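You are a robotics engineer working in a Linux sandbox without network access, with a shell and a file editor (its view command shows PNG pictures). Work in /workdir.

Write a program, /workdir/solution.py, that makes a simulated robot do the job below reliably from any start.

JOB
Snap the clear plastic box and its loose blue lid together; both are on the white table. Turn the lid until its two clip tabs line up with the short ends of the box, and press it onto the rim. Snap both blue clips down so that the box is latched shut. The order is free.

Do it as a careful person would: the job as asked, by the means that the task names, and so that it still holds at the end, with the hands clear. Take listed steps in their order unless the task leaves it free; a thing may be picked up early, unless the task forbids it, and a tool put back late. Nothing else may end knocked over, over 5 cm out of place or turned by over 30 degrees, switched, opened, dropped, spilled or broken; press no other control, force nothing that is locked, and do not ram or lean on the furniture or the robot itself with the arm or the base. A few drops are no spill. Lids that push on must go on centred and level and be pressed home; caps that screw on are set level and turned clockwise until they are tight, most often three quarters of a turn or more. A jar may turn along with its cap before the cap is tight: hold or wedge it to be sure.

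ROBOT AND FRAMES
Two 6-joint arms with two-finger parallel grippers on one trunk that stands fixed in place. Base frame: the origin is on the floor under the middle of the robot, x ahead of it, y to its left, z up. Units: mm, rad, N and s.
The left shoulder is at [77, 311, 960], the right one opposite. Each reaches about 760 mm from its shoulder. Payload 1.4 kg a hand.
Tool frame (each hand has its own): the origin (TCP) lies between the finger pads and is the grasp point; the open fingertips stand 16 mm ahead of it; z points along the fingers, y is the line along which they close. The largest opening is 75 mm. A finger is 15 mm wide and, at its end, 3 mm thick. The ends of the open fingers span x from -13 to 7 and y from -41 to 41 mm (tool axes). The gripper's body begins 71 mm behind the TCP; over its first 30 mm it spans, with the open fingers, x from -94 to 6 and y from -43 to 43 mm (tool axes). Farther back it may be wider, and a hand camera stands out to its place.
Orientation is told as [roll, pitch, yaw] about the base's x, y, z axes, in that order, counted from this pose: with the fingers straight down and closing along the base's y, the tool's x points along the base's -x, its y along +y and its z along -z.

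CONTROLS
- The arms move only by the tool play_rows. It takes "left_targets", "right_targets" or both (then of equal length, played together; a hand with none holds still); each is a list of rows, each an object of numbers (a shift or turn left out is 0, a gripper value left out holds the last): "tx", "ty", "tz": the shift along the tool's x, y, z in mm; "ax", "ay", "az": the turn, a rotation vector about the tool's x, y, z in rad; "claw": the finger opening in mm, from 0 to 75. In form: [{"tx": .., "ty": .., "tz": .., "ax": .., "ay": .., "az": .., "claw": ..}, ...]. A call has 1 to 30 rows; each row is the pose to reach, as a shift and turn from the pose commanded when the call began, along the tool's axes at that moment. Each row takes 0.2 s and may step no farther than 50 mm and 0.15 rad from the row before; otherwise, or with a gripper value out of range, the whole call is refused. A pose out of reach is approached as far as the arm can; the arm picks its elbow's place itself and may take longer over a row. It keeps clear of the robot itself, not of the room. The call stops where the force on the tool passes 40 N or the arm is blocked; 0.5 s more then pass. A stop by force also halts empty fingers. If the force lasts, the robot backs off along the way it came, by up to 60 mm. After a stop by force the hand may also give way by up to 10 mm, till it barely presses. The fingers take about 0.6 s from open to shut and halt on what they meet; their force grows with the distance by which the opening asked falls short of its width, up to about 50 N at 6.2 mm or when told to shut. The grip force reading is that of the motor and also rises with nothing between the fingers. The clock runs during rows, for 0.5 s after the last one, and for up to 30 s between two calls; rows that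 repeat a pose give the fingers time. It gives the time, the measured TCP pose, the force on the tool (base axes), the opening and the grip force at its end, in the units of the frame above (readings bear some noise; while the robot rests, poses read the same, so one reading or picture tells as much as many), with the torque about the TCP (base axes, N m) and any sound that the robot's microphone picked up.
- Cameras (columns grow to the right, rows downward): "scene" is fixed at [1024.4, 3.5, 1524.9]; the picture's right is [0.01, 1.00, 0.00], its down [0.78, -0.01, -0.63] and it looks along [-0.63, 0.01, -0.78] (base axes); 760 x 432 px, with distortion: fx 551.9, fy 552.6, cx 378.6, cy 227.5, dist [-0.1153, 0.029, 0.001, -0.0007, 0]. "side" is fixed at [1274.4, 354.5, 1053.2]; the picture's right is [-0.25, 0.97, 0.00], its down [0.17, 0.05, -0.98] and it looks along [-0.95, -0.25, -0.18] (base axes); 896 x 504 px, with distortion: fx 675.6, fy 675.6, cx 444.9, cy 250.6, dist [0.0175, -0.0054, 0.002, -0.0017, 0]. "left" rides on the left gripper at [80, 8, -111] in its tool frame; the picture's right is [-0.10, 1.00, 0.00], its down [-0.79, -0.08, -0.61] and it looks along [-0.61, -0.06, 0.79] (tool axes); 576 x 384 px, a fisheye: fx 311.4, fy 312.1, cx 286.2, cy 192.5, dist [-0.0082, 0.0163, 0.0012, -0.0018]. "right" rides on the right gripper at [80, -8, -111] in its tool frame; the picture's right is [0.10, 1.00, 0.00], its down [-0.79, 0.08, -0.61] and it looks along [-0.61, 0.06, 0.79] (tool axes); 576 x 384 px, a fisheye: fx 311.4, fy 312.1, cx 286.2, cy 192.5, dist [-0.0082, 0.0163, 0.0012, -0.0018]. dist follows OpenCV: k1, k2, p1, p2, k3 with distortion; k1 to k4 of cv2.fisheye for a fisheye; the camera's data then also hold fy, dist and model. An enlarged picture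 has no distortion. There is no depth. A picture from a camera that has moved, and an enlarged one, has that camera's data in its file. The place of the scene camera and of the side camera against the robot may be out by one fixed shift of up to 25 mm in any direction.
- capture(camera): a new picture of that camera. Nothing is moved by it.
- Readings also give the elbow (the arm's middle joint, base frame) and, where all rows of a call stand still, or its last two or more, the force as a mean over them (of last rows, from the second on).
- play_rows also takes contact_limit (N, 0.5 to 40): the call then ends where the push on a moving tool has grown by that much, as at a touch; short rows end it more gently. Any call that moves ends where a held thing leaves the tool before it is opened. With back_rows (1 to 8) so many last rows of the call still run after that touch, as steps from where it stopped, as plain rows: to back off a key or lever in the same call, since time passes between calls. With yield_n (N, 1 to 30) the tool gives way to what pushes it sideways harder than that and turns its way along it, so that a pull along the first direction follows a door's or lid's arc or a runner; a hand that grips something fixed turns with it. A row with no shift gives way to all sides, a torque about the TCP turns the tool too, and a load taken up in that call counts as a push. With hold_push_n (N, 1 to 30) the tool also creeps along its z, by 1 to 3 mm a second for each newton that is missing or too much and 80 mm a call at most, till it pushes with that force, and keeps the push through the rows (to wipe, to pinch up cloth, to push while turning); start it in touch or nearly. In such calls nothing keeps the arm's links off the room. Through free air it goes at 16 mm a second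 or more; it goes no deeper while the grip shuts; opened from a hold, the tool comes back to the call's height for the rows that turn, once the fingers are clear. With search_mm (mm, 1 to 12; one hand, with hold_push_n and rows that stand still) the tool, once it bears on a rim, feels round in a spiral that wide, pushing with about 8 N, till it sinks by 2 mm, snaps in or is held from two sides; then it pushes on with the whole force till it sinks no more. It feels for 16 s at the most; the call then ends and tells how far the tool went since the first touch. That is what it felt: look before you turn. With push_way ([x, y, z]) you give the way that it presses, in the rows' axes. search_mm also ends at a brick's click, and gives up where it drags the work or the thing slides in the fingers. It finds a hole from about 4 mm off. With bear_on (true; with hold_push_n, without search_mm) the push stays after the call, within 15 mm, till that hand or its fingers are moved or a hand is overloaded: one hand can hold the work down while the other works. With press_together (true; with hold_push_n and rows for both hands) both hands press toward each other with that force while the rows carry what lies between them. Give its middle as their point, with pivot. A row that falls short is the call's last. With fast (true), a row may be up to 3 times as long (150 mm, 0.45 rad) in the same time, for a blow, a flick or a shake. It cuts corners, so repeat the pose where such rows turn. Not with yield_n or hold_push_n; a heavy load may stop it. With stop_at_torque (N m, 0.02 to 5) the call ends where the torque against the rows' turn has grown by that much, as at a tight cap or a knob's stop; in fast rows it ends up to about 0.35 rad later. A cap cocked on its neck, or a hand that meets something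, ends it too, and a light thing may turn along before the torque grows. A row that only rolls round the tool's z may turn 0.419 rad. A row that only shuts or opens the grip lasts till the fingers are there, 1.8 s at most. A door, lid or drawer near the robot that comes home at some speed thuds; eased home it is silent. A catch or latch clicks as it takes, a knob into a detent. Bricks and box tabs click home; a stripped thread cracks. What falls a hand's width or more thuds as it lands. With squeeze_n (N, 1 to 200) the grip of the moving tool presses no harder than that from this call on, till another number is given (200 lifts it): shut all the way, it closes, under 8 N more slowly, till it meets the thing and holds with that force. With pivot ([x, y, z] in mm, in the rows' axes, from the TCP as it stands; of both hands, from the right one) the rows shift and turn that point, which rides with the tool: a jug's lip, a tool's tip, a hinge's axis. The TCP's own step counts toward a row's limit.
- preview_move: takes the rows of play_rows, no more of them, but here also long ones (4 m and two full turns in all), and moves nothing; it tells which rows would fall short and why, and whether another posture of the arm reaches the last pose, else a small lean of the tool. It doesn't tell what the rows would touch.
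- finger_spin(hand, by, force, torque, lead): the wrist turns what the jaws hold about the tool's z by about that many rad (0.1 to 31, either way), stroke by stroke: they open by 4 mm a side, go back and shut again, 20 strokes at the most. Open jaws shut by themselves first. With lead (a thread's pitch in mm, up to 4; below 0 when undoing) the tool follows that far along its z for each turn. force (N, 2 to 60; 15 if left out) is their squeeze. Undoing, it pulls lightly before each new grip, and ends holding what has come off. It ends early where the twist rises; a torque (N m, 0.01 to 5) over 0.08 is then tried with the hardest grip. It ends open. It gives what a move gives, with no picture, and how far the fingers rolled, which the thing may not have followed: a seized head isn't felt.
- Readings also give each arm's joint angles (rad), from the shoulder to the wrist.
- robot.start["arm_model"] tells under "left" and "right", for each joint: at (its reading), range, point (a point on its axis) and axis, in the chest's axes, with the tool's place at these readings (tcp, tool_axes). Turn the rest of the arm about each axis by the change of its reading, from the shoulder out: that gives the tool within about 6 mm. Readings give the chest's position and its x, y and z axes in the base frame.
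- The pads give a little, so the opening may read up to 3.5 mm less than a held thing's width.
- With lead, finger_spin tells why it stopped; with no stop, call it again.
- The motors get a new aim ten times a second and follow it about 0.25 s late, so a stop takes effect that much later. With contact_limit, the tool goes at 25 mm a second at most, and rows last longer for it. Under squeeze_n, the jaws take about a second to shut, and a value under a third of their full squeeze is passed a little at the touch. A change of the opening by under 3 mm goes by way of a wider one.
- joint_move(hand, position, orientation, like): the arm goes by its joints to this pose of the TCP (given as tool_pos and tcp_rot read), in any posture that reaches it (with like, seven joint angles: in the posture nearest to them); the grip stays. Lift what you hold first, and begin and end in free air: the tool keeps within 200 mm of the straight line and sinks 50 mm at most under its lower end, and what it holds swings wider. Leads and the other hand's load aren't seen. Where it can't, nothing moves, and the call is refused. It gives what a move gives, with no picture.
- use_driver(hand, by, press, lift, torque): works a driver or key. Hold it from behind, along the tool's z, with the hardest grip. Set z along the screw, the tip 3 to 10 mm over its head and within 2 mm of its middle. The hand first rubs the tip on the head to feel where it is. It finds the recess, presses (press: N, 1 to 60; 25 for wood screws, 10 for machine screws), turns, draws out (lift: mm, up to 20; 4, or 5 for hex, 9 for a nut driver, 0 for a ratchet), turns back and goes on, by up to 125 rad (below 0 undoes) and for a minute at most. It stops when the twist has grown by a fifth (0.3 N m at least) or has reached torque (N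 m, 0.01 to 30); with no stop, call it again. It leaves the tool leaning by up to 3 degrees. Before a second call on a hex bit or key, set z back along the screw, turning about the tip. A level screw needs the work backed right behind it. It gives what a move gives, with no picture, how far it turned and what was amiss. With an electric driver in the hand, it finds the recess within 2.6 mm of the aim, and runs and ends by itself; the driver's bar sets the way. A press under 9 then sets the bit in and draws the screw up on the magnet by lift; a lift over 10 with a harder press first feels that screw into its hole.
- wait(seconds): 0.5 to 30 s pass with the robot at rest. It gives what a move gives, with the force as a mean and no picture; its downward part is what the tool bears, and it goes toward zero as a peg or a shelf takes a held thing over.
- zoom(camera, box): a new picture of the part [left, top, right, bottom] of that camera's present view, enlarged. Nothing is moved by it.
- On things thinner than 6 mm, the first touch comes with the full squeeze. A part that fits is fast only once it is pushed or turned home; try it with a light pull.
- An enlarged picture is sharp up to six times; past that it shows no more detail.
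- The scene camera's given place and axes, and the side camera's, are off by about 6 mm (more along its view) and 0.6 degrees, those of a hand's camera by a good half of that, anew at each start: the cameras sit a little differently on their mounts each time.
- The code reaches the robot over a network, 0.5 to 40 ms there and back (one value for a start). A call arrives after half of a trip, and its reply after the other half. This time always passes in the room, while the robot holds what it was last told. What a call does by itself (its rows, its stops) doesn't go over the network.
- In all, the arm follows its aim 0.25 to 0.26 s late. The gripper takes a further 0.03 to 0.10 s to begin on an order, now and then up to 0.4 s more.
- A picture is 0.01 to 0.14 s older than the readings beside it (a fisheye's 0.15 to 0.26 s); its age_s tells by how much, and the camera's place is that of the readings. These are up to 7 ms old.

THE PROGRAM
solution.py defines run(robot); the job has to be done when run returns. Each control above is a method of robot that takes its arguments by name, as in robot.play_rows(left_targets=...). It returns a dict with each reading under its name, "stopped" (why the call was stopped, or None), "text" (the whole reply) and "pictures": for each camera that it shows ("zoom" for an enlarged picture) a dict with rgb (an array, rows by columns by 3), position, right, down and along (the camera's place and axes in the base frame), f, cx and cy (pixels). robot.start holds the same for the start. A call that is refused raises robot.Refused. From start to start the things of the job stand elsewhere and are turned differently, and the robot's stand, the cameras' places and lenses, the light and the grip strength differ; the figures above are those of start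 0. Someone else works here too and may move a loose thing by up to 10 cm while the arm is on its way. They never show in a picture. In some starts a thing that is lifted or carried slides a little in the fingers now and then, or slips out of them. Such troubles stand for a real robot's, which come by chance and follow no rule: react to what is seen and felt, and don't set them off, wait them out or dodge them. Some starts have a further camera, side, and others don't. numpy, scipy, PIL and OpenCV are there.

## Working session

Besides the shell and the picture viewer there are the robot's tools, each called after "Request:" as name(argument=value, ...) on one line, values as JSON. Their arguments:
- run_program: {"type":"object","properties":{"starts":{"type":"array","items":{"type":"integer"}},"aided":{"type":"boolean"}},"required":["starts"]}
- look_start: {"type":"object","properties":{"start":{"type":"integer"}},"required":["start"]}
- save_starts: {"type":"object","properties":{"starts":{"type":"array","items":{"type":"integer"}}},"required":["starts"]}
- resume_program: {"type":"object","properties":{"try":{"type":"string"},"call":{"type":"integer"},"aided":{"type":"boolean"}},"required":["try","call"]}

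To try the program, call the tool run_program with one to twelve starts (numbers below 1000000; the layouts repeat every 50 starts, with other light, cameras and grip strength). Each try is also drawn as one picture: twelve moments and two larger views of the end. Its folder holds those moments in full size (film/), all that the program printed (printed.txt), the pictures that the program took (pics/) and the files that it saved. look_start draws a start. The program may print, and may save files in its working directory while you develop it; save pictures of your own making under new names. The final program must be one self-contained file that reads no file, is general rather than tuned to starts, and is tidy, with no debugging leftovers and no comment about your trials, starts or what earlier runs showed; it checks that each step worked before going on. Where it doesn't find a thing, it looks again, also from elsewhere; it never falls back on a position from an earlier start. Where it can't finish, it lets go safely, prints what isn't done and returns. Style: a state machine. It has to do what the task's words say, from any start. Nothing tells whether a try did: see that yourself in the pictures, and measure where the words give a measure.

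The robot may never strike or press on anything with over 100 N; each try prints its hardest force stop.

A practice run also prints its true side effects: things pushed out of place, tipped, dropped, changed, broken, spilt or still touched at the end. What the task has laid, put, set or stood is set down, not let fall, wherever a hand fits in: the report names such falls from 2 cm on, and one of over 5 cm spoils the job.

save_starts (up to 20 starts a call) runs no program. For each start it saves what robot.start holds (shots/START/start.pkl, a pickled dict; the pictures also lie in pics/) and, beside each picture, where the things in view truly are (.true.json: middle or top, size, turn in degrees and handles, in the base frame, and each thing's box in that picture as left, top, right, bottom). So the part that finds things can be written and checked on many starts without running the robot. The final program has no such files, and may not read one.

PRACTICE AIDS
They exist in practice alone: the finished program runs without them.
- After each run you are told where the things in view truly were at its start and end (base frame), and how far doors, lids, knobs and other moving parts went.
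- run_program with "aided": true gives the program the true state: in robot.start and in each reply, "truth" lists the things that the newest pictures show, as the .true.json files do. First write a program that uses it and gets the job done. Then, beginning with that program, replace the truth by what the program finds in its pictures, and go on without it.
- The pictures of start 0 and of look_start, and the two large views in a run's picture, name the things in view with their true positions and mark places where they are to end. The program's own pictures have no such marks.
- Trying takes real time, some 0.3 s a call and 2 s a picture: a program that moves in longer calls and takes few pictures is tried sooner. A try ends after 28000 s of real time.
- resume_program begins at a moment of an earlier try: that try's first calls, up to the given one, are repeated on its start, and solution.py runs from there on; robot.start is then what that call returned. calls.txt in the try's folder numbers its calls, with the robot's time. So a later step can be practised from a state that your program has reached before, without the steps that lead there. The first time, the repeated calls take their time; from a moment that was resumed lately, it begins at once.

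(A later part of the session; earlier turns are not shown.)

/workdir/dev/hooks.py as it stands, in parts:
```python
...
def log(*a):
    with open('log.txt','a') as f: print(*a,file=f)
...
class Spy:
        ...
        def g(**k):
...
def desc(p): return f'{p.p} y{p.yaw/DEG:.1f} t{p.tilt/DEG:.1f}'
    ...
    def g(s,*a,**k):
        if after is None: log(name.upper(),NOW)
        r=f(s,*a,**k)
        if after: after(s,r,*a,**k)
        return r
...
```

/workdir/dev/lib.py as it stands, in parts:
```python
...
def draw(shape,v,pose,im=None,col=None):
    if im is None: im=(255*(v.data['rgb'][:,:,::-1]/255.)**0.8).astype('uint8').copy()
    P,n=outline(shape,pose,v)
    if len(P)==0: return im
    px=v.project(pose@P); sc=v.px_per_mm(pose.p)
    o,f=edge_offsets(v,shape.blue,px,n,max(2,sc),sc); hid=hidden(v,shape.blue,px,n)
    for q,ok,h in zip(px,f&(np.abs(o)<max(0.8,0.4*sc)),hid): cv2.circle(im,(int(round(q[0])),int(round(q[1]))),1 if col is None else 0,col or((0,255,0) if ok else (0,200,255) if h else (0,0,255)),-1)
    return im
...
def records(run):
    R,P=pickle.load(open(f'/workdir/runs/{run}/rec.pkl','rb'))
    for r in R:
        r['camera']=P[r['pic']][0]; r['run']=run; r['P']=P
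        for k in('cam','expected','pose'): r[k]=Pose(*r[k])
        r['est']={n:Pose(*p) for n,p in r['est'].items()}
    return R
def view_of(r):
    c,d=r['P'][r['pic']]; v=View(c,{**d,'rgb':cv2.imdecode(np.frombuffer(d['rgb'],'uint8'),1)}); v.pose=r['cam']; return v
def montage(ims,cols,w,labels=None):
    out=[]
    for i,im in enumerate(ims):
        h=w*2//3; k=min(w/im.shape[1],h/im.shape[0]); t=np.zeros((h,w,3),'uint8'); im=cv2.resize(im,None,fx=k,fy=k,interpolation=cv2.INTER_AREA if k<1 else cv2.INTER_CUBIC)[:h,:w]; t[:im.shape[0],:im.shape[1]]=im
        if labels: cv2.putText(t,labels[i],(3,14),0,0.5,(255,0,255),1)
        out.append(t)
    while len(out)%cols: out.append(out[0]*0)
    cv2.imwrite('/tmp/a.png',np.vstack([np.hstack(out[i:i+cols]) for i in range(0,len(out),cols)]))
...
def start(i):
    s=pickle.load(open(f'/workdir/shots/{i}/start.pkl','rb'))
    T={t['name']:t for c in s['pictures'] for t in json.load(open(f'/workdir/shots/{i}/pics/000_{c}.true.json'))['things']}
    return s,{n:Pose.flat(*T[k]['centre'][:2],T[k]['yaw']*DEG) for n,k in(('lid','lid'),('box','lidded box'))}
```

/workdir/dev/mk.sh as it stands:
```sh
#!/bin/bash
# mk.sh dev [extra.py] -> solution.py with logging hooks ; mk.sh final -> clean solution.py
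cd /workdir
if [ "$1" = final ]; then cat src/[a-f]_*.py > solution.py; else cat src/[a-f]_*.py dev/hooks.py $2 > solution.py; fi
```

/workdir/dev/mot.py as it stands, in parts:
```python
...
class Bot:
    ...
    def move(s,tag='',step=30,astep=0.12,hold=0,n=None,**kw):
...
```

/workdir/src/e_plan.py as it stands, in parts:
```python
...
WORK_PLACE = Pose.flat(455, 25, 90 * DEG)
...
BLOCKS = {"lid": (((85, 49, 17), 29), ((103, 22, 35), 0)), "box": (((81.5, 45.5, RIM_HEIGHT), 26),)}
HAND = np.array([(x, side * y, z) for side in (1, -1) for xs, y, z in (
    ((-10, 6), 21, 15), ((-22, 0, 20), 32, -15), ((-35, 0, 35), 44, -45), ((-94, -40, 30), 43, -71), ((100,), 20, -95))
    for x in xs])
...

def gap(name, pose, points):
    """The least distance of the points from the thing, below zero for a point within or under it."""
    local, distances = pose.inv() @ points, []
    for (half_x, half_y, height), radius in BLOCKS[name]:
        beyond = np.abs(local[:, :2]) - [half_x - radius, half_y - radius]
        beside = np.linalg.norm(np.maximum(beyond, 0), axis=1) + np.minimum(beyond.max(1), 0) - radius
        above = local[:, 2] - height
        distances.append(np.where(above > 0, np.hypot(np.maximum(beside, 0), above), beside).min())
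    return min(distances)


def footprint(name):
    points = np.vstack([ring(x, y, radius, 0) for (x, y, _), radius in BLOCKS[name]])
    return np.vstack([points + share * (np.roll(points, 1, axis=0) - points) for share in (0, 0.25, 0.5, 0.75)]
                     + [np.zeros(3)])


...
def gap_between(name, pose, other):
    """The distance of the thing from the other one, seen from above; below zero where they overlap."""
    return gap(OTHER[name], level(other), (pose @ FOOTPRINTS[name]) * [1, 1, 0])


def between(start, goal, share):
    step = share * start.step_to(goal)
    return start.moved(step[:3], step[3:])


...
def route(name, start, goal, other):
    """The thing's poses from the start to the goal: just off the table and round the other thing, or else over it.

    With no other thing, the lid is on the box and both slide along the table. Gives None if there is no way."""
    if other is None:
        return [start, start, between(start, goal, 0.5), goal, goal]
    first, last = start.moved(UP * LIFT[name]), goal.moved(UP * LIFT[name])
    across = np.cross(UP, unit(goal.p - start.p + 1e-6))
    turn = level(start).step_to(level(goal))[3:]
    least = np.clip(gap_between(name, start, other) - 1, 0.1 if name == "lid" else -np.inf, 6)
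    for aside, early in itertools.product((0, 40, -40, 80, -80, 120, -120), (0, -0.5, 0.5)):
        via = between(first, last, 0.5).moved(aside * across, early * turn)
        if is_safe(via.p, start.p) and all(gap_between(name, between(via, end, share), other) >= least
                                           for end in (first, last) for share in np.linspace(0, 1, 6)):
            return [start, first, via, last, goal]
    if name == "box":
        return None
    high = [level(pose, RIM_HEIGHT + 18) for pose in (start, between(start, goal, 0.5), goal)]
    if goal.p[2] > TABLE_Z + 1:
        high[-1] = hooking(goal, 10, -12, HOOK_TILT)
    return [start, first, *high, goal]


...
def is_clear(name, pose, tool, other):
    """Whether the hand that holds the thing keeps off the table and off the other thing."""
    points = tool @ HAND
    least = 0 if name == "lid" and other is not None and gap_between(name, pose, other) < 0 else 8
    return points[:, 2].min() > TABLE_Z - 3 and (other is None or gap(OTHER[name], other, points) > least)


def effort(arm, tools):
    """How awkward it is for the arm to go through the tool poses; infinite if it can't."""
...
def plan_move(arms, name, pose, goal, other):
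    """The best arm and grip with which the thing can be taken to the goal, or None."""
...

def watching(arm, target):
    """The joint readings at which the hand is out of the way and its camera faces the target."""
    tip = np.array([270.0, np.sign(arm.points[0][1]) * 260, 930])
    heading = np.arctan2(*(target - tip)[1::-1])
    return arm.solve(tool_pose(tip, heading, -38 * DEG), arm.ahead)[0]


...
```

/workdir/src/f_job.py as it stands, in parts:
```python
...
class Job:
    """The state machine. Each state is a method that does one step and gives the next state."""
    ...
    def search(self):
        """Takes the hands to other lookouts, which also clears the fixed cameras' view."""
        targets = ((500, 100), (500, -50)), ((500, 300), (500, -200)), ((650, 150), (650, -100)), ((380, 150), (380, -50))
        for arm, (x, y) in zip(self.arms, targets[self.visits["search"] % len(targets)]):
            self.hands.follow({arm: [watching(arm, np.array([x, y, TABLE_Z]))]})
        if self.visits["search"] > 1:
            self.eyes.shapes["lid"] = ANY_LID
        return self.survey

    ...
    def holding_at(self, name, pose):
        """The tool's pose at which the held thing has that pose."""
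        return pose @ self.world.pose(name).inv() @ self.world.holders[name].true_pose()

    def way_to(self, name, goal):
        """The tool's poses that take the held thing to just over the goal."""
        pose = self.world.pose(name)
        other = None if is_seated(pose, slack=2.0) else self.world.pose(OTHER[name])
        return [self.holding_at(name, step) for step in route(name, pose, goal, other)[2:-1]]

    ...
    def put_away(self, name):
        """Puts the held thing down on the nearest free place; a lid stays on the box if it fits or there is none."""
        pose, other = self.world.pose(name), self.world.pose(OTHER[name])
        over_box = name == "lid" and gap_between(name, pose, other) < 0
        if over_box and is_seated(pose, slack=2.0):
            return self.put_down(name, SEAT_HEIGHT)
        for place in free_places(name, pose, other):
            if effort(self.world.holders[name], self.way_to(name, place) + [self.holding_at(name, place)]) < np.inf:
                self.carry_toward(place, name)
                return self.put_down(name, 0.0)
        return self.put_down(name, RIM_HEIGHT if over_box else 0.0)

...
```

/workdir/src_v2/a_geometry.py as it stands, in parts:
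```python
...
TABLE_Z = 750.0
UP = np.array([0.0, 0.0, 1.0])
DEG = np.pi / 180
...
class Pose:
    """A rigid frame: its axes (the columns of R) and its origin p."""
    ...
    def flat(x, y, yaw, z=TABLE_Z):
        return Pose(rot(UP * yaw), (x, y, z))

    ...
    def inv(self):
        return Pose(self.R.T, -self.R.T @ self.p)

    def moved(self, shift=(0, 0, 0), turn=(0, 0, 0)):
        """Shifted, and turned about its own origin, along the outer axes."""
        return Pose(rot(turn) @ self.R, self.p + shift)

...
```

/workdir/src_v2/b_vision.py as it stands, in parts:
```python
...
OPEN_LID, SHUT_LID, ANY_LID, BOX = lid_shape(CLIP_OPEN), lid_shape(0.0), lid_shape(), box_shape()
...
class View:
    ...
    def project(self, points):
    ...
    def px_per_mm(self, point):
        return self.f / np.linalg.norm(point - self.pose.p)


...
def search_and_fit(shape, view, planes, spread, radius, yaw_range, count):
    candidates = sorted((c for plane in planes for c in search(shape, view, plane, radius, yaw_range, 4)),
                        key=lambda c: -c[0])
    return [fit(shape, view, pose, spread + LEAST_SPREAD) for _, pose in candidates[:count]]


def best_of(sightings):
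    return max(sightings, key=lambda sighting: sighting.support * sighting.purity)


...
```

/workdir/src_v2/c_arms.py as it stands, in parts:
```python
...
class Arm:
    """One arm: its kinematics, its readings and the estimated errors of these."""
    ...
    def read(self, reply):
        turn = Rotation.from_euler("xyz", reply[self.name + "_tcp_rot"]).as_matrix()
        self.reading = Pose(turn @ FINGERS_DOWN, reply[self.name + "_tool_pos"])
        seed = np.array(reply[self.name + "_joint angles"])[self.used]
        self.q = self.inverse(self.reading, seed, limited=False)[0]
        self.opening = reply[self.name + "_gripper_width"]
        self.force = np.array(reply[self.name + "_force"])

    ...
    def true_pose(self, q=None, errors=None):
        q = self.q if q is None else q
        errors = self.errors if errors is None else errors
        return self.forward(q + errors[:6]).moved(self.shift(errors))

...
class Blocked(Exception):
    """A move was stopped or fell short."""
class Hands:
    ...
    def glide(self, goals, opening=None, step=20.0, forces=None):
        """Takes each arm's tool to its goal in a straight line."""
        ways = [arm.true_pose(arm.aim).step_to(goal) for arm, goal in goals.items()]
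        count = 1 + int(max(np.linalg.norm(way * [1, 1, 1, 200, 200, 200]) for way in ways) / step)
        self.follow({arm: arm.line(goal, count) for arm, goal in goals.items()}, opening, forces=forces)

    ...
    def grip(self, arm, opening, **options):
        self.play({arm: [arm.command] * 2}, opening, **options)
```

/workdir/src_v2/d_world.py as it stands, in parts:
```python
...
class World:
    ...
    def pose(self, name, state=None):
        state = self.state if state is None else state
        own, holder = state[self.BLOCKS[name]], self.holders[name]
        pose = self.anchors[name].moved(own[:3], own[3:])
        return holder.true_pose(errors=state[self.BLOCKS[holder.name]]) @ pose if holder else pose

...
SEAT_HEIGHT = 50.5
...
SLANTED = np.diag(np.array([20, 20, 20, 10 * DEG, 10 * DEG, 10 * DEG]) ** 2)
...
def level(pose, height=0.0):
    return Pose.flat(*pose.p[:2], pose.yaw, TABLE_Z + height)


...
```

```bash
cd /workdir && python3 - <<'EOF'
p='src/e_plan.py'; s=open(p).read()
s=s.replace("both slide along the table. Gives None if there is no way.\"\"\"","both slide along the table. Gives no poses if there is no way.\"\"\"")
s=s.replace('''    if name == "box":
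        return None
''','''    if name == "box":
        return []
''')
s=s.replace('''def watching(arm, target):
    """The joint readings at which the hand is out of the way and its camera faces the target."""
    tip = np.array([270.0, np.sign(arm.points[0][1]) * 260, 930])
''','''def watching(arm, target, ahead=270.0):
    """The joint readings at which the hand is out of the way and its camera faces the target."""
    tip = np.array([ahead, np.sign(arm.points[0][1]) * 260, 930])
''')
open(p,'w').write(s)
p='src/f_job.py'; s=open(p).read()
s=s.replace('''[watching(arm, np.array([x, y, TABLE_Z]))]})''','''[watching(arm, np.array([x, y, TABLE_Z]), ahead=350.0)]})''')
s=s.replace('''targets = ((500, 100), (500, -50)), ((500, 300), (500, -200)), ((650, 150), (650, -100)), ((380, 150), (380, -50))''','''targets = ((500, 100), (500, -50)), ((550, 280), (550, -180)), ((650, 150), (650, -100)), ((400, 100), (400, -50))''')
s=s.replace('''            if effort(self.world.holders[name], self.way_to(name, place) + [self.holding_at(name, place)]) < np.inf:
''','''            way = self.way_to(name, place)
            if way and effort(self.world.holders[name], way + [self.holding_at(name, place)]) < np.inf:
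''')
open(p,'w').write(s)
EOF
(python3 dev/mc.py 1 40 > /tmp/mc1.txt &) ; python3 dev/mc.py 2 40 > /tmp/mc2.txt; sleep 20; grep -h "FAIL\|of 40\|NO" /tmp/mc1.txt /tmp/mc2.txt; awk '{print NF}' /tmp/mc1.txt /tmp/mc2.txt | sort -n | uniq -c
```

```text
FAIL 25s [lid pushed (527,39,-87)] lid/r>(575,-105,-90) lid/r>(485,-135,-180) lid/r>(575,-105,-90) lid/r>(485,-135,-180) lid/r>(575,-105,-90) lid/r>(485,-135,-180) lid/r>(575,-105,-90) lid/r>(485,-135,-180) lid(485,-135,-180) box(591,259,98)
FAIL 16s lid/r>(575,-105,-90) [box pushed (484,156,124)] lid/r>(485,-135,-180) lid/r>(575,-105,-90) lid/r>(485,-135,-180) lid/r>(575,-105,-90) lid/r>(485,-135,-180) lid/r>(575,-105,-90) lid/r>(485,-135,-180) lid(485,-135,-180) box(484,156,124)
FAIL 29s lid/r>(575,-105,-90) lid/r>(485,-135,-180) [lid pushed (549,-126,180)] lid/r>(575,-105,-90) lid/r>(485,-135,-180) lid/r>(575,-105,-90) lid/r>(485,-135,-180) lid/r>(575,-105,-90) lid/r>(485,-135,-180) lid(485,-135,-180) box(500,146,-27)
FAIL 31s [box pushed (541,166,-16)] lid/r>(575,-105,-90) lid/r>(485,-135,-180) lid/r>(575,-105,-90) lid/r>(485,-135,-180) lid/r>(575,-105,-90) lid/r>(485,-135,-180) lid/r>(575,-105,-90) lid/r>(485,-135,-180) lid(485,-135,-180) box(541,166,-16)
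FAIL 36s lid/r>(575,-105,-90) [box pushed (515,190,22)] lid/r>(485,-135,-180) lid/r>(575,-105,-90) lid/r>(485,-135,-180) lid/r>(575,-105,-90) lid/r>(485,-135,-180) lid/r>(575,-105,-90) lid/r>(485,-135,-180) lid(485,-135,-180) box(515,190,22)
5 of 40
FAIL 29s lid/r>(575,-105,-90) lid/r>(485,-135,-180) [box pushed (729,223,-21)] lid/r>(575,-105,-90) lid/r>(485,-135,-180) lid/r>(575,-105,-90) lid/r>(485,-135,-180) lid/r>(575,-105,-90) lid/r>(485,-135,-180) lid(485,-135,-180) box(729,223,-21)
FAIL 18s lid/r>(575,-105,-90) [lid pushed (578,-32,-90)] lid/r>(575,-105,-90) lid/r>(485,-135,-180) lid/r>(575,-105,-90) lid/r>(485,-135,-180) lid/r>(575,-105,-90) lid/r>(485,-135,-180) lid/r>(575,-105,-90) lid(575,-105,-90) box(592,255,27)
FAIL 29s lid/r>(575,-105,-90) lid/r>(485,-135,-180) [box pushed (693,167,-80)] lid/r>(575,-105,-90) lid/r>(485,-135,-180) lid/r>(575,-105,-90) lid/r>(485,-135,-180) lid/r>(575,-105,-90) lid/r>(485,-135,-180) lid(485,-135,-180) box(693,167,-80)
FAIL 30s [lid pushed (461,-149,-62)] lid/r>(575,-105,-90) lid/r>(485,-135,-180) lid/r>(575,-105,-90) lid/r>(485,-135,-180) lid/r>(575,-105,-90) lid/r>(485,-135,-180) lid/r>(575,-105,-90) lid/r>(485,-135,-180) lid(485,-135,-180) box(483,98,118)
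FAIL 30s lid/r>(575,-105,-90) [lid pushed (504,-88,-70)] lid/r>(575,-105,-90) lid/r>(485,-135,-180) lid/r>(575,-105,-90) lid/r>(485,-135,-180) lid/r>(575,-105,-90) lid/r>(485,-135,-180) lid/r>(575,-105,-90) lid(575,-105,-90) box(440,249,-77)
5 of 40
      2 3
      6 7
     28 8
     24 9
     12 10
     10 15
```

```bash
cd /workdir && cat > /tmp/t.py <<'EOF'
exec(open('/workdir/dev/lib.py').read())
s,T=start(3); arms=[Arm(n,s) for n in('left','right')]
for a in arms: a.q=watching(a,WORK_PLACE.p)
lid=Pose.flat(575,-105,-90*DEG)
for box in (Pose.flat(484,156,124*DEG),Pose.flat(591,259,98*DEG)):
    print(gap_between('lid',lid,WORK_PLACE), plan_move(arms,'lid',lid,level(WORK_PLACE,SEAT_HEIGHT),WORK_PLACE) is not None)
    print(len(route('box',box,WORK_PLACE,lid)), plan_move(arms,'box',box,WORK_PLACE,lid) is not None)
m=plan_move(arms,'lid',lid,level(WORK_PLACE,SEAT_HEIGHT),WORK_PLACE)
R=route('lid',m.start,m.goal,WORK_PLACE)
for p in R: print(p.p,gap_between('lid',p,WORK_PLACE),gap('box',WORK_PLACE,(p@m.grip)@HAND))
print(m.grip@(UP*15),(m.start@m.grip).R[:,2],m.arm.name)
EOF
python3 /tmp/t.py
```

```text
27.772129309277055 True
5 True
27.772129309277055 True
5 True
[ 575. -105.  750.] 27.772129309277055 40.17721555670513
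[ 575. -105.  762.] 27.772129309277055 41.711290809565
[ 575. -105.  829.] 27.772129309277055 58.90686007746092
[515. -40. 829.] -34.5 28.645898033750314
[443.35  25.   838.87] -36.47502473824386 30.246557278102955
[455.   25.  800.5] -45.5 0.14589803375031352
[ -0.  -43.3  12.5] [ 0.    0.31 -0.95] right
```

```bash
cd /workdir && python3 - <<'EOF'
p='src/e_plan.py'; s=open(p).read()
old=s[s.index('def gap(name'):s.index('def footprint')]
new='''def beyond(excess):
    """The signed distance from a corner, given how far each point lies past each of the corner's faces."""
    return np.linalg.norm(np.maximum(excess, 0), axis=1) + np.minimum(excess.max(1), 0)


def gap(name, pose, points):
    """The least distance of the points from the thing, below zero for a point within or under it."""
    local, distances = pose.inv() @ points, []
    for (half_x, half_y, height), radius in BLOCKS[name]:
        beside = beyond(np.abs(local[:, :2]) - [half_x - radius, half_y - radius]) - radius
        distances.append(beyond(np.c_[beside, local[:, 2] - height]).min())
    return min(distances)


'''
s=s.replace(old,new)
s=s.replace('least = 0 if name == "lid"','least = -6 if name == "lid"')
open(p,'w').write(s)
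EOF
(python3 dev/mc.py 1 40 > /tmp/mc1.txt &) ; python3 dev/mc.py 2 40 > /tmp/mc2.txt; sleep 20; grep -h "FAIL\|of 40\|NO" /tmp/mc1.txt /tmp/mc2.txt; awk '{print NF}' /tmp/mc1.txt /tmp/mc2.txt | sort -n | uniq -c
```

```text
0 of 40
0 of 40
      2 3
      9 7
     31 8
     28 9
     12 10
```

```bash
cd /workdir && cat > dev/x_slip.py <<'EOF'

# ---- dev: emulated slips during the carry over the box
RNG=np.random.default_rng(); SLIPS=[3]
_carry=Job.carry_toward
def carry_toward(s,goal,name=None):
    if name is None and s.move.name=='lid' and goal.p[2]>751 and SLIPS[0]>0:
        arm=s.world.holders['lid']; way=s.way_to('lid',goal)
        if len(way)==3:
            SLIPS[0]-=1; u=RNG.uniform(0.5,2.0); k=int(u)
            for t in way[:k+1]: s.hands.glide({arm:t},step=14)
            s.hands.glide({arm:between(way[k],way[k+1],u-k)},step=14)
            log(f'  EMULATED SLIP at {u:.2f}',desc(s.lid))
            s.hands.grip(arm,22.); s.hands.glide({arm:arm.true_pose().moved(UP*10)}); s.hands.grip(arm,0.)
            raise Blocked('emulated slip')
    return _carry(s,goal,name)
Job.carry_toward=carry_toward
EOF
cat > dev/brief.sh <<'EOF'
#!/bin/bash
# brief.sh run [from-pattern]: states, moves and changing truth
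grep -v "^     est\|^  look\|^errors\|clips \[F" /workdir/runs/$1/log.txt | sed 's/TRUE l [-0-9.]* | //; s/ | r [-0-9.]*$//; s/ tip \[.*F / F /' | awk -v pat="${2:-.}" '$0 ~ pat {on=1} on && (!/lidded/ || prev!=$0) {print} /lidded/{prev=$0}' | cut -c1-150
EOF
chmod +x dev/brief.sh; dev/mk.sh dev dev/x_slip.py
```

```text
(no output)
```

Request:
run_program(starts=[12,0,3,15], aided=true)

```text
start 12: the program ran to its end; ended at 694 s after 233 calls; force stops 0; side effects: charger box/cap does not stay where it was left; picture: runs/029_start12/film.png
truly, at the start (base frame, mm): lidded box middle [568.0, 170.0, 780.0], turned 156.0 degrees; right lid clip middle [570.0, -144.0, 775.0], turned to 98.6 degrees (shut 0.0, open 100.0); left lid clip middle [570.0, 44.0, 775.0], turned to 98.6 degrees (shut 0.0, open 100.0); lid middle [570.0, -50.0, 758.0], turned -90.0 degrees
truly, at the end (base frame, mm): lidded box middle [468.0, 30.0, 780.0], turned 91.0 degrees; left lid clip middle [-214.0, -128.0, 65.0], turned to 100.0 degrees (shut 0.0, open 100.0)
truly, parts that move: right lid clip turns from 0 (shut) to 100 (open) degrees: 98.6 at the start, 96.5 to 100 on the way, 100 at the end; left lid clip turns from 0 (shut) to 100 (open) degrees: 98.6 at the start, 91 to 100 on the way, 100 at the end
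pick_lid was cut short: emulated slip
Not done: the lid isn't on the box, and the clips aren't shut.
surv13 shif2 pick2 reco1 sear9 give1

start 0: the program ran to its end; ended at 733 s after 246 calls; force stops 0; side effects: charger box/cap on the floor; picture: runs/029_start0/film.png
truly, at the start (base frame, mm): lidded box middle [637.0, 162.0, 780.0], turned 178.0 degrees; right lid clip middle [570.0, -144.0, 775.0], turned to 98.6 degrees (shut 0.0, open 100.0); left lid clip middle [570.0, 43.0, 775.0], turned to 98.6 degrees (shut 0.0, open 100.0); lid middle [570.0, -50.0, 758.0], turned -90.0 degrees
truly, at the end (base frame, mm): lidded box middle [482.0, 29.0, 780.0], turned 93.0 degrees; right lid clip middle [252.0, -14.0, 65.0], turned to 80.8 degrees (shut 0.0, open 100.0); left lid clip middle [231.0, -201.0, 36.0], turned to 87.1 degrees (shut 0.0, open 100.0)
truly, parts that move: right lid clip turns from 0 (shut) to 100 (open) degrees: 98.6 at the start, 80.8 to 98.6 on the way, 80.8 at the end; left lid clip turns from 0 (shut) to 100 (open) degrees: 98.6 at the start, 87.1 to 98.6 on the way, 87.1 at the end
pick_lid was cut short: stopped in row 1 (right hand): the held thing left the tool; the commanded pose is now the measured one
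pick_lid was cut short: emulated slip
Not done: the lid isn't on the box, and the clips aren't shut.
surv13 shif1 pick3 reco2 sear9 give1

start 3: the program ran to its end; ended at 617 s after 212 calls; force stops 0; side effects: none; picture: runs/029_start3/film.png
truly, at the start (base frame, mm): lidded box middle [419.0, 194.0, 780.0], turned 92.0 degrees; right lid clip middle [520.0, -144.0, 775.0], turned to 98.6 degrees (shut 0.0, open 100.0); left lid clip middle [520.0, 43.0, 775.0], turned to 98.6 degrees (shut 0.0, open 100.0); lid middle [520.0, -50.0, 758.0], turned -90.0 degrees
truly, at the end (base frame, mm): lidded box middle [452.0, 22.0, 780.0], turned 90.0 degrees; right lid clip middle [495.0, -130.0, 800.0], turned to 95.7 degrees (shut 0.0, open 100.0); left lid clip middle [567.0, 44.0, 800.0], turned to 94.8 degrees (shut 0.0, open 100.0); lid middle [521.0, -39.0, 788.0], turned -112.0 degrees
truly, parts that move: right lid clip turns from 0 (shut) to 100 (open) degrees: 98.6 at the start, 95.7 to 98.6 on the way, 95.7 at the end; left lid clip turns from 0 (shut) to 100 (open) degrees: 98.6 at the start, 94.8 to 98.6 on the way, 94.8 at the end
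pick_lid was cut short: emulated slip
Not done: the lid isn't on the box, and the clips aren't shut.
surv12 shif2 pick1 reco1 sear9 give1

start 15: the program ran to its end; ended at 615 s after 338 calls; force stops 0; side effects: none; picture: runs/029_start15/film.png
truly, at the start (base frame, mm): lidded box middle [431.0, 205.0, 780.0], turned 62.0 degrees; right lid clip middle [570.0, -144.0, 775.0], turned to 98.6 degrees (shut 0.0, open 100.0); left lid clip middle [570.0, 44.0, 775.0], turned to 98.6 degrees (shut 0.0, open 100.0); lid middle [570.0, -50.0, 758.0], turned -90.0 degrees
truly, at the end (base frame, mm): lidded box middle [465.0, 30.0, 780.0], turned 92.0 degrees; right lid clip middle [469.0, -55.0, 804.0], turned to -0.0 degrees (shut 0.0, open 100.0); left lid clip middle [461.0, 115.0, 804.0], turned to -0.0 degrees (shut 0.0, open 100.0); lid middle [465.0, 30.0, 809.0], turned -88.0 degrees
truly, parts that move: right lid clip turns from 0 (shut) to 100 (open) degrees: 98.6 at the start, -0 to 98.6 on the way, -0 at the end; left lid clip turns from 0 (shut) to 100 (open) degrees: 98.6 at the start, -0 to 98.6 on the way, -0 at the end
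pick_lid was cut short: emulated slip
pick_lid was cut short: emulated slip
pick_lid was cut short: emulated slip
Done: the lid is on the box and both clips are shut.
surv10 shif2 pick5 reco3 set_1 pres1 snap1
```

```bash
cd /workdir && for s in 12 0 3 15; do echo "=== $s"; dev/brief.sh 029_start$s EMULATED | head -$([ $s = 15 ] && echo 48 || echo 19); done
```

```text
=== 12
  EMULATED SLIP at 1.97 [439.2  23.8 832.9] y-89.6 t18.5
  grip right 22.0 -> 21.8 F [ 3.6  2.5 -0.4]
  grip right 0.0 -> 0.0 F [ 0.5 -0.1 -2.6]
RECOVER [160.9, 92]
SURVEY [172.3, 99]
     lid [430.0, 26.0] y-86.0 t12 [795.0, 837.0] | lidded [450.0, 30.0] y91.0 t0 [750.0, 811.0]
PICK_LID [173.3, 108]
  move lid left -> [452.4  27.8 800.5] y-89.4 t0.0 tip [ -0.  -43.3  12.5] z [ 2.1  0.4 -9.8] tipping 0
  grip left 0.0 -> 0.2 F [ 0.  -0.9  1.3]
   TEXT [228.0, 124] ['heard: thud, thud']
  grip left 26.0 -> 26.1 F [ 2.2 -2.4  0.2]
SURVEY [239.4, 128]
     lidded [468.0, 30.0] y91.0 t0 [750.0, 811.0]
SEARCH [240.4, 137]
SURVEY [291.9, 139]
SEARCH [292.9, 148]
SURVEY [338.6, 150]
SEARCH [339.7, 159]
SURVEY [391.6, 161]
=== 0
  EMULATED SLIP at 1.91 [446.8  20.7 833.1] y-90.5 t17.3
  grip right 22.0 -> 21.6 F [ 3.7  2.6 -1.4]
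  grip right 0.0 -> 0.0 F [ 0.1  0.3 -2.2]
RECOVER [183.9, 106]
SURVEY [195.2, 113]
     lid [444.0, 23.0] y-90.0 t12 [796.0, 839.0] | lidded [458.0, 30.0] y89.0 t0 [750.0, 811.0]
PICK_LID [196.2, 122]
  move lid left -> [454.8  28.2 800.5] y-90.5 t0.0 tip [ -0.  -43.3  12.5] z [ 1.9 -1.3 -9.7] tipping 0
  grip left 0.0 -> 0.0 F [-1.  -1.3  2. ]
  grip left 26.0 -> 26.0 F [-0.3  1.3 -0.8]
   TEXT [264.9, 138] ['heard: thud']
SURVEY [273.8, 141]
     lidded [482.0, 29.0] y93.0 t0 [750.0, 811.0]
SEARCH [274.9, 150]
SURVEY [325.9, 152]
SEARCH [326.9, 161]
SURVEY [373.6, 163]
SEARCH [374.6, 172]
SURVEY [426.0, 174]
=== 3
  EMULATED SLIP at 1.03 [506.9 -40.1 823.6] y-90.0 t0.6
  grip right 22.0 -> 21.6 F [ 4.6  2.5 -1.1]
  grip right 0.0 -> 0.0 F [ 1.5 -0.4 -0.8]
RECOVER [155.7, 99]
SURVEY [169.2, 107]
     lid [521.0, -39.0] y-112.0 t40 [750.0, 825.0] | lidded [452.0, 22.0] y90.0 t0 [750.0, 811.0]
SEARCH [170.2, 116]
SURVEY [221.2, 118]
SEARCH [222.2, 127]
SURVEY [266.9, 129]
SEARCH [268.0, 138]
SURVEY [319.9, 140]
SEARCH [321.0, 149]
SURVEY [369.1, 151]
SEARCH [370.1, 160]
SURVEY [417.2, 162]
SEARCH [418.3, 171]
SURVEY [458.8, 173]
SEARCH [459.8, 182]
=== 15
  EMULATED SLIP at 1.49 [476.3   3.1 827.9] y-90.5 t8.9
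  grip right 22.0 -> 21.7 F [ 1.6 -0.2 -1.8]
  grip right 0.0 -> 0.0 F [-0.6 -0.9 -2.1]
RECOVER [221.7, 120]
SURVEY [232.7, 127]
     lid [479.0, -4.0] y-93.0 t12 [791.0, 839.0] | lidded [453.0, 22.0] y89.0 t0 [750.0, 811.0]
PICK_LID [233.7, 136]
  move lid right -> [453.7  24.2 800.5] y-90.6 t0.0 tip [ -0.  -43.3  12.5] z [-1.5  5.2 -8.4] tipping 0
  grip right 0.0 -> 10.5 F [-3.6 -1.6  3.8]
     lid [477.0, 3.0] y-94.0 t12 [797.0, 843.0] | lidded [454.0, 29.0] y91.0 t0 [750.0, 811.0]
  EMULATED SLIP at 0.89 [464.7  14.9 823.7] y-91.7 t1.1
  grip right 22.0 -> 21.6 F [ 2.4  0.6 -1.4]
  grip right 0.0 -> 0.3 F [ 0.9  0.3 -0.9]
RECOVER [297.2, 162]
SURVEY [310.3, 170]
     lid [466.0, 11.0] y-92.0 t9 [794.0, 840.0] | lidded [454.0, 29.0] y91.0 t0 [750.0, 811.0]
PICK_LID [311.3, 179]
  move lid right -> [454.7  31.7 800.5] y-89.4 t0.0 tip [ -0.  -43.3  12.5] z [-1.2  4.  -9.1] tipping 0
  grip right 0.0 -> 10.7 F [-2.2 -2.2  3.7]
     lid [468.0, 14.0] y-92.0 t4 [813.0, 841.0] | lidded [453.0, 28.0] y91.0 t0 [750.0, 811.0]
  EMULATED SLIP at 0.71 [461.9  19.9 823.4] y-91.0 t0.7
  grip right 22.0 -> 21.8 F [5.2 2.3 0.1]
  grip right 0.0 -> 0.0 F [ 1.6  1.1 -1.3]
RECOVER [388.7, 208]
SURVEY [402.5, 216]
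     lid [462.0, 16.0] y-91.0 t9 [795.0, 840.0] | lidded [453.0, 28.0] y91.0 t0 [750.0, 811.0]
PICK_LID [403.5, 225]
  move lid right -> [454.1  31.4 800.5] y-89.1 t0.0 tip [ -0.  -43.3  12.5] z [-1.2  3.9 -9.1] tipping 0
  grip right 0.0 -> 10.6 F [-1.  -2.5  4.1]
     lid [462.0, 15.0] y-93.0 t2 [816.0, 836.0] | lidded [452.0, 27.0] y92.0 t0 [750.0, 811.0]
SET_LID [478.4, 249]
     lid [434.0, 24.0] y-88.0 t18 [815.0, 864.0] | lidded [452.0, 27.0] y92.0 t0 [750.0, 811.0]
     lid [463.0, 30.0] y-87.0 t1 [800.0, 819.0] | lidded [462.0, 30.0] y93.0 t0 [750.0, 811.0]
   TEXT [511.8, 276] ['heard: snap']
  grip right 26.0 -> 25.5 F [-2.1 -1.8 -1.2]
SURVEY [522.8, 280]
     lid [463.0, 30.0] y-87.0 t0 [800.0, 817.0] | lidded [462.0, 30.0] y93.0 t0 [750.0, 811.0]
PRESS_LID [523.8, 285]
SURVEY [560.4, 304]
SNAP_CLIPS [561.4, 309]
   TEXT [592.3, 324] ['heard: click, click']
SURVEY [613.7, 333]
     lid [465.0, 30.0] y-88.0 t0 [800.0, 817.0] | lidded [465.0, 30.0] y92.0 t0 [750.0, 811.0]
  clips [True, True]
FINISH [614.7, 338]
```

```bash
cd /workdir && grep -A14 "EMULATED" runs/029_start12/log.txt | tail -11 | cut -c1-420; grep -A16 "EMULATED" runs/029_start0/log.txt | tail -12 | cut -c1-420; grep -A8 "EMULATED" runs/029_start3/log.txt | tail -4 | cut -c1-520;  sed -n '112,126p' runs/029_start12/calls.txt | cut -c1-200; ls runs/029_start12/film
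```

```text
SURVEY [172.3, 99]
  look [173.3, 108] ['box', 'lid'] 28.5s l:sc 0.45/0.46 l+:sc 0.51/0.52 l:si 0.05/0.05 l+:si 0.28/0.29 l:ri 0.30/0.29 l+:ri 0.53/0.49 l:le 0.35/0.32 l+:le 0.40/0.37 l*:sc 0.56/0.58 l*:si 0.42/0.39 l*:ri 0.38/0.38 l*:le 0.37/0.37 [0] l:si 1.05/0.95 [2] l:ri 1.03/0.98 [2] l:le 1.09/1.00 [11] b:sc 0.40/0.75 b+:sc 0.47/0.86 [22] b:si 0.43/0.74 b+:si 0.44/0.75 b:ri 0.47/0.89 [5] b:le 0.51/0.91 [15]
     est lid [433.7  24.2 807.5] y-86.1 t12.5 | box [452.4  27.8 750.1] y-89.4 t0.1
     TRUE l 97.5 | lid [430.0, 26.0] y-86.0 t12 [795.0, 837.0] | lidded [450.0, 30.0] y91.0 t0 [750.0, 811.0] | r 97.1
PICK_LID [173.3, 108]
  move lid left -> [452.4  27.8 800.5] y-89.4 t0.0 tip [ -0.  -43.3  12.5] z [ 2.1  0.4 -9.8] tipping 0
  look [212.5, 116] ['box', 'lid'] 6.9s l:sc 1.03/0.96 [4] l:si 1.05/0.92 [2] l:ri 0.91/0.97 [4] l:le 0.60/1.00 [6] b:sc 0.40/0.74 b+:sc 0.46/0.83 b:si 0.46/0.79 b+:si 0.44/0.74 [2] b:ri 0.44/0.83 b+:ri 0.47/0.88 [8] b:le 0.03/0.14 b+:le 0.05/0.23
     est lid [433.9  24.5 807.4] y-86.0 t12.4 | box [452.3  27.8 750.2] y-89.3 t0.1
     TRUE l 97.5 | lid [430.0, 26.0] y-86.0 t12 [795.0, 837.0] | lidded [450.0, 30.0] y91.0 t0 [750.0, 811.0] | r 97.1
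  grip left 0.0 -> 0.2 tip [388.8  21.  809.6] F [ 0.  -0.9  1.3]
   TEXT [228.0, 124] ['heard: thud, thud']
  look [196.2, 122] ['box', 'lid'] 48.6s l:sc 0.33/0.38 l+:sc 0.42/0.47 l:si 0.15/0.23 l+:si 0.06/0.07 l:ri 0.31/0.29 l+:ri 0.51/0.46 l:le 0.34/0.32 l+:le 0.34/0.31 l*:sc 0.45/0.49 l*:si 0.49/0.52 l*:ri 0.34/0.32 l*:le 0.43/0.40 [0] l:sc 0.81/0.91 [2] l:si 0.75/0.80 l+:si 0.80/0.80 [0] l:le 0.98/0.92 [7] b:sc 0.42/0.81 b+:sc 0.44/0.82 [4] b:si 0.39/0.77 b+:si 0.40/0.78 [5] b:ri 0.41/0.82 b+:ri 0.41/0.81 [5] b:le 0.53
     est lid [442.5  21.6 808.4] y-90.5 t11.5 | box [454.8  28.2 750.2] y-90.5 t0.1
     TRUE l 94.5 | lid [444.0, 23.0] y-90.0 t12 [796.0, 839.0] | lidded [458.0, 30.0] y89.0 t0 [750.0, 811.0] | r 93.9
PICK_LID [196.2, 122]
  move lid left -> [454.8  28.2 800.5] y-90.5 t0.0 tip [ -0.  -43.3  12.5] z [ 1.9 -1.3 -9.7] tipping 0
  look [247.0, 130] ['box', 'lid'] 8.3s l:sc 0.61/0.68 l+:sc 0.63/0.71 l:si 0.71/0.75 l+:si 0.71/0.75 [1] l:ri 0.91/0.92 [5] l:le 0.59/0.99 [3] b:sc 0.39/0.77 b+:sc 0.41/0.79 [2] b:si 0.39/0.76 b+:si 0.38/0.75 [4] b:ri 0.46/0.89 [2] b:le 0.03/0.11 b+:le 0.04/0.13
     est lid [442.3  21.4 808.5] y-90.5 t11.4 | box [454.7  28.  750.2] y-90.5 t0.1
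     TRUE l 94.5 | lid [444.0, 23.0] y-90.0 t12 [796.0, 839.0] | lidded [458.0, 30.0] y89.0 t0 [750.0, 811.0] | r 93.9
  grip left 0.0 -> 0.0 tip [397.1  22.4 808. ] F [-1.  -1.3  2. ]
  grip left 26.0 -> 26.0 tip [395.4  23.2 807.7] F [-0.3  1.3 -0.8]
   TEXT [264.9, 138] ['heard: thud']
SURVEY [273.8, 141]
  look [170.2, 116] ['box'] 50.1s l:sc 0.24/0.22 l+:sc 0.24/0.23 l:si 0.24/0.23 l+:si 0.13/0.17 l:ri 0.09/0.10 l+:ri 0.09/0.09 l:le 0.27/0.27 l+:le 0.34/0.30 l*:sc 0.30/0.29 l*:si 0.15/0.20 l*:ri 0.18/0.22 l*:le 0.27/0.26 b:sc 0.81/0.96 [0] b:si 0.39/0.98 [0] b:ri 0.73/0.85 [3] b:le 0.63/0.94 [3]
     est lid [508.5 -40.3 750. ] y-89.9 t0.0 | box [452.7  25.3 750.1] y-89.7 t0.1
     TRUE l 94.8 | lid [521.0, -39.0] y-112.0 t40 [750.0, 825.0] | lidded [452.0, 22.0] y90.0 t0 [750.0, 811.0] | r 95.7
SEARCH [170.2, 116]
112 212.5 s wait
113 212.5 s zoom
114 212.5 s zoom
115 212.6 s zoom
116 212.6 s capture
117 220.3 s play_rows
118 222.1 s play_rows
119 223.0 s play_rows
120 223.9 s play_rows
121 224.9 s play_rows
122 226.0 s play_rows
123 226.9 s play_rows
124 228.0 s play_rows
125 229.4 s play_rows
126 230.9 s play_rows
00_0s.png
01_37s.png
02_62s.png
03_79s.png
04_101s.png
05_146s.png
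06_220s.png
07_305s.png
08_400s.png
09_498s.png
10_601s.png
11_694s.png
```

```bash
cd /workdir && cat > /tmp/t.py <<'EOF'
exec(open('/workdir/dev/lib.py').read())
R=[r for r in records('029_start3') if r['now'][1]==116 and r['radius']>0]
ims=[];lab=[]
for r in R:
    v=view_of(r); box=r['est']['box']
    middle = level(box, 45)
    planes = [middle] + [middle.moved(turn=tilt * DEG * np.array([np.cos(angle), np.sin(angle), 0])) for tilt in (18, 36, 54, 72) for angle in np.arange(0, 360, 45) * DEG + middle.yaw]
    t=time.time(); S=search_and_fit(OPEN_LID, v, planes, SLANTED, 150, np.pi, 10)
    print(r['camera'],f'{time.time()-t:.1f}s',' '.join(f'{g.support:.2f}/{g.purity:.2f}' for g in S)); g=best_of(S); print(g.pose.p,g.pose.yaw/DEG,g.pose.tilt/DEG)
    im=draw(OPEN_LID,v,g.pose); c=v.project(box.p[None])[0].astype(int); k=int(200*v.px_per_mm(box.p))
    ims.append(im[max(c[1]-k*2//3,0):c[1]+k*2//3,max(c[0]-k,0):c[0]+k]); lab.append(r['camera'])
montage(ims,2,600,lab)
EOF
python3 /tmp/t.py; grep -h -B6 "held thing left" runs/02[5-9]*/log.txt | grep "grip.*0.0 ->\|held thing\|look \[" | cut -c1-90
```

```text
scene 16.1s 0.51/0.51 0.56/0.51 0.50/0.48 0.54/0.51 0.55/0.52 0.42/0.40 0.41/0.39 0.49/0.47 0.26/0.25 0.29/0.30
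[531.74 -87.62 697.08] -105.68705295722862 36.61332473501804
side 15.6s 0.59/0.80 0.49/0.59 0.36/0.46 0.59/0.80 0.22/0.23 0.30/0.33 0.35/0.39 0.44/0.45 0.36/0.37 0.25/0.25
[506.19 -32.06 775.1 ] -110.0688022612794 42.2799298221738
right 13.1s 0.19/0.22 0.26/0.25 0.21/0.25 0.21/0.23 0.19/0.23 0.19/0.23 0.16/0.19 0.23/0.23 0.07/0.07 0.17/0.21
[564.79  -2.79 761.39] -99.3523346813645 22.73654946030092
left 11.3s 0.19/0.30 0.28/0.33 0.07/0.08 0.32/0.66 0.28/0.33 0.05/0.08 0.19/0.27 0.21/0.28 0.21/0.31 0.34/0.34
[555.79  -1.19 878.96] -177.42539623534086 78.47032513838897
  look [41.9, 20] ['box'] 2.5s b:sc 0.97/1.00 [1] b:si 0.88/1.00 [2] b:ri 0.61/0.79 [8] b:
  grip left 0.0 -> 7.4 tip [554.9 164.5 788.2] F [ 0.2 -0.7  0.3]
   TEXT [54.0, 26] ['stopped in row 8 (left hand): the held thing left the tool; the comma
  look [32.7, 20] ['lid'] 2.0s l:sc 1.00/0.97 [2] l:si 1.09/0.99 [1] l:ri 0.64/0.99 [3] l:
  grip right 0.0 -> 10.6 tip [425.9 -55.7 764. ] F [-1.2 -0.7  3.6]
   TEXT [43.9, 26] ['stopped in row 10 (right hand): the held thing left the tool; the com
  look [77.8, 48] ['lid'] 2.3s l:sc 0.96/0.99 [1] l:si 1.08/0.97 [1] l:ri 0.59/1.00 [2] l:
  grip right 0.0 -> 10.9 tip [472.8 -75.6 764.1] F [-2.  -1.8  2.8]
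   TEXT [88.0, 54] ['stopped in row 6 (right hand): the held thing left the tool; the comm
  grip right 0.0 -> 10.8 tip [531.6 -53.  765.1] F [-3.8 -1.9  4.4]
  look [161.1, 86] ['box', 'lid'] 8.5s l:sc 0.74/0.97 [0] l:si 1.05/0.99 [1] l:ri 0.60/0.9
   TEXT [175.4, 88] ['stopped in row 17 (right hand): the held thing left the tool; the co
  grip right 0.0 -> 10.8 tip [ 533.5 -101.5  768.6] F [-0.6 -0.5  6.7]
  look [163.4, 93] ['box', 'lid'] 5.1s l:sc 0.83/0.90 [0] l:si 0.73/0.95 [0] l:ri 0.55/0.9
   TEXT [172.4, 96] ['stopped in row 1 (right hand): the held thing left the tool; the com
  grip right 0.0 -> 10.6 tip [525.9 -70.6 765.8] F [-4.9 -0.9  5. ]
  look [109.5, 66] ['box', 'lid'] 4.7s l:sc 0.87/0.90 [1] l:si 0.72/0.68 l+:si 0.65/0.67 l
   TEXT [116.7, 68] ['stopped in row 1 (right hand): the held thing left the tool; the com
```

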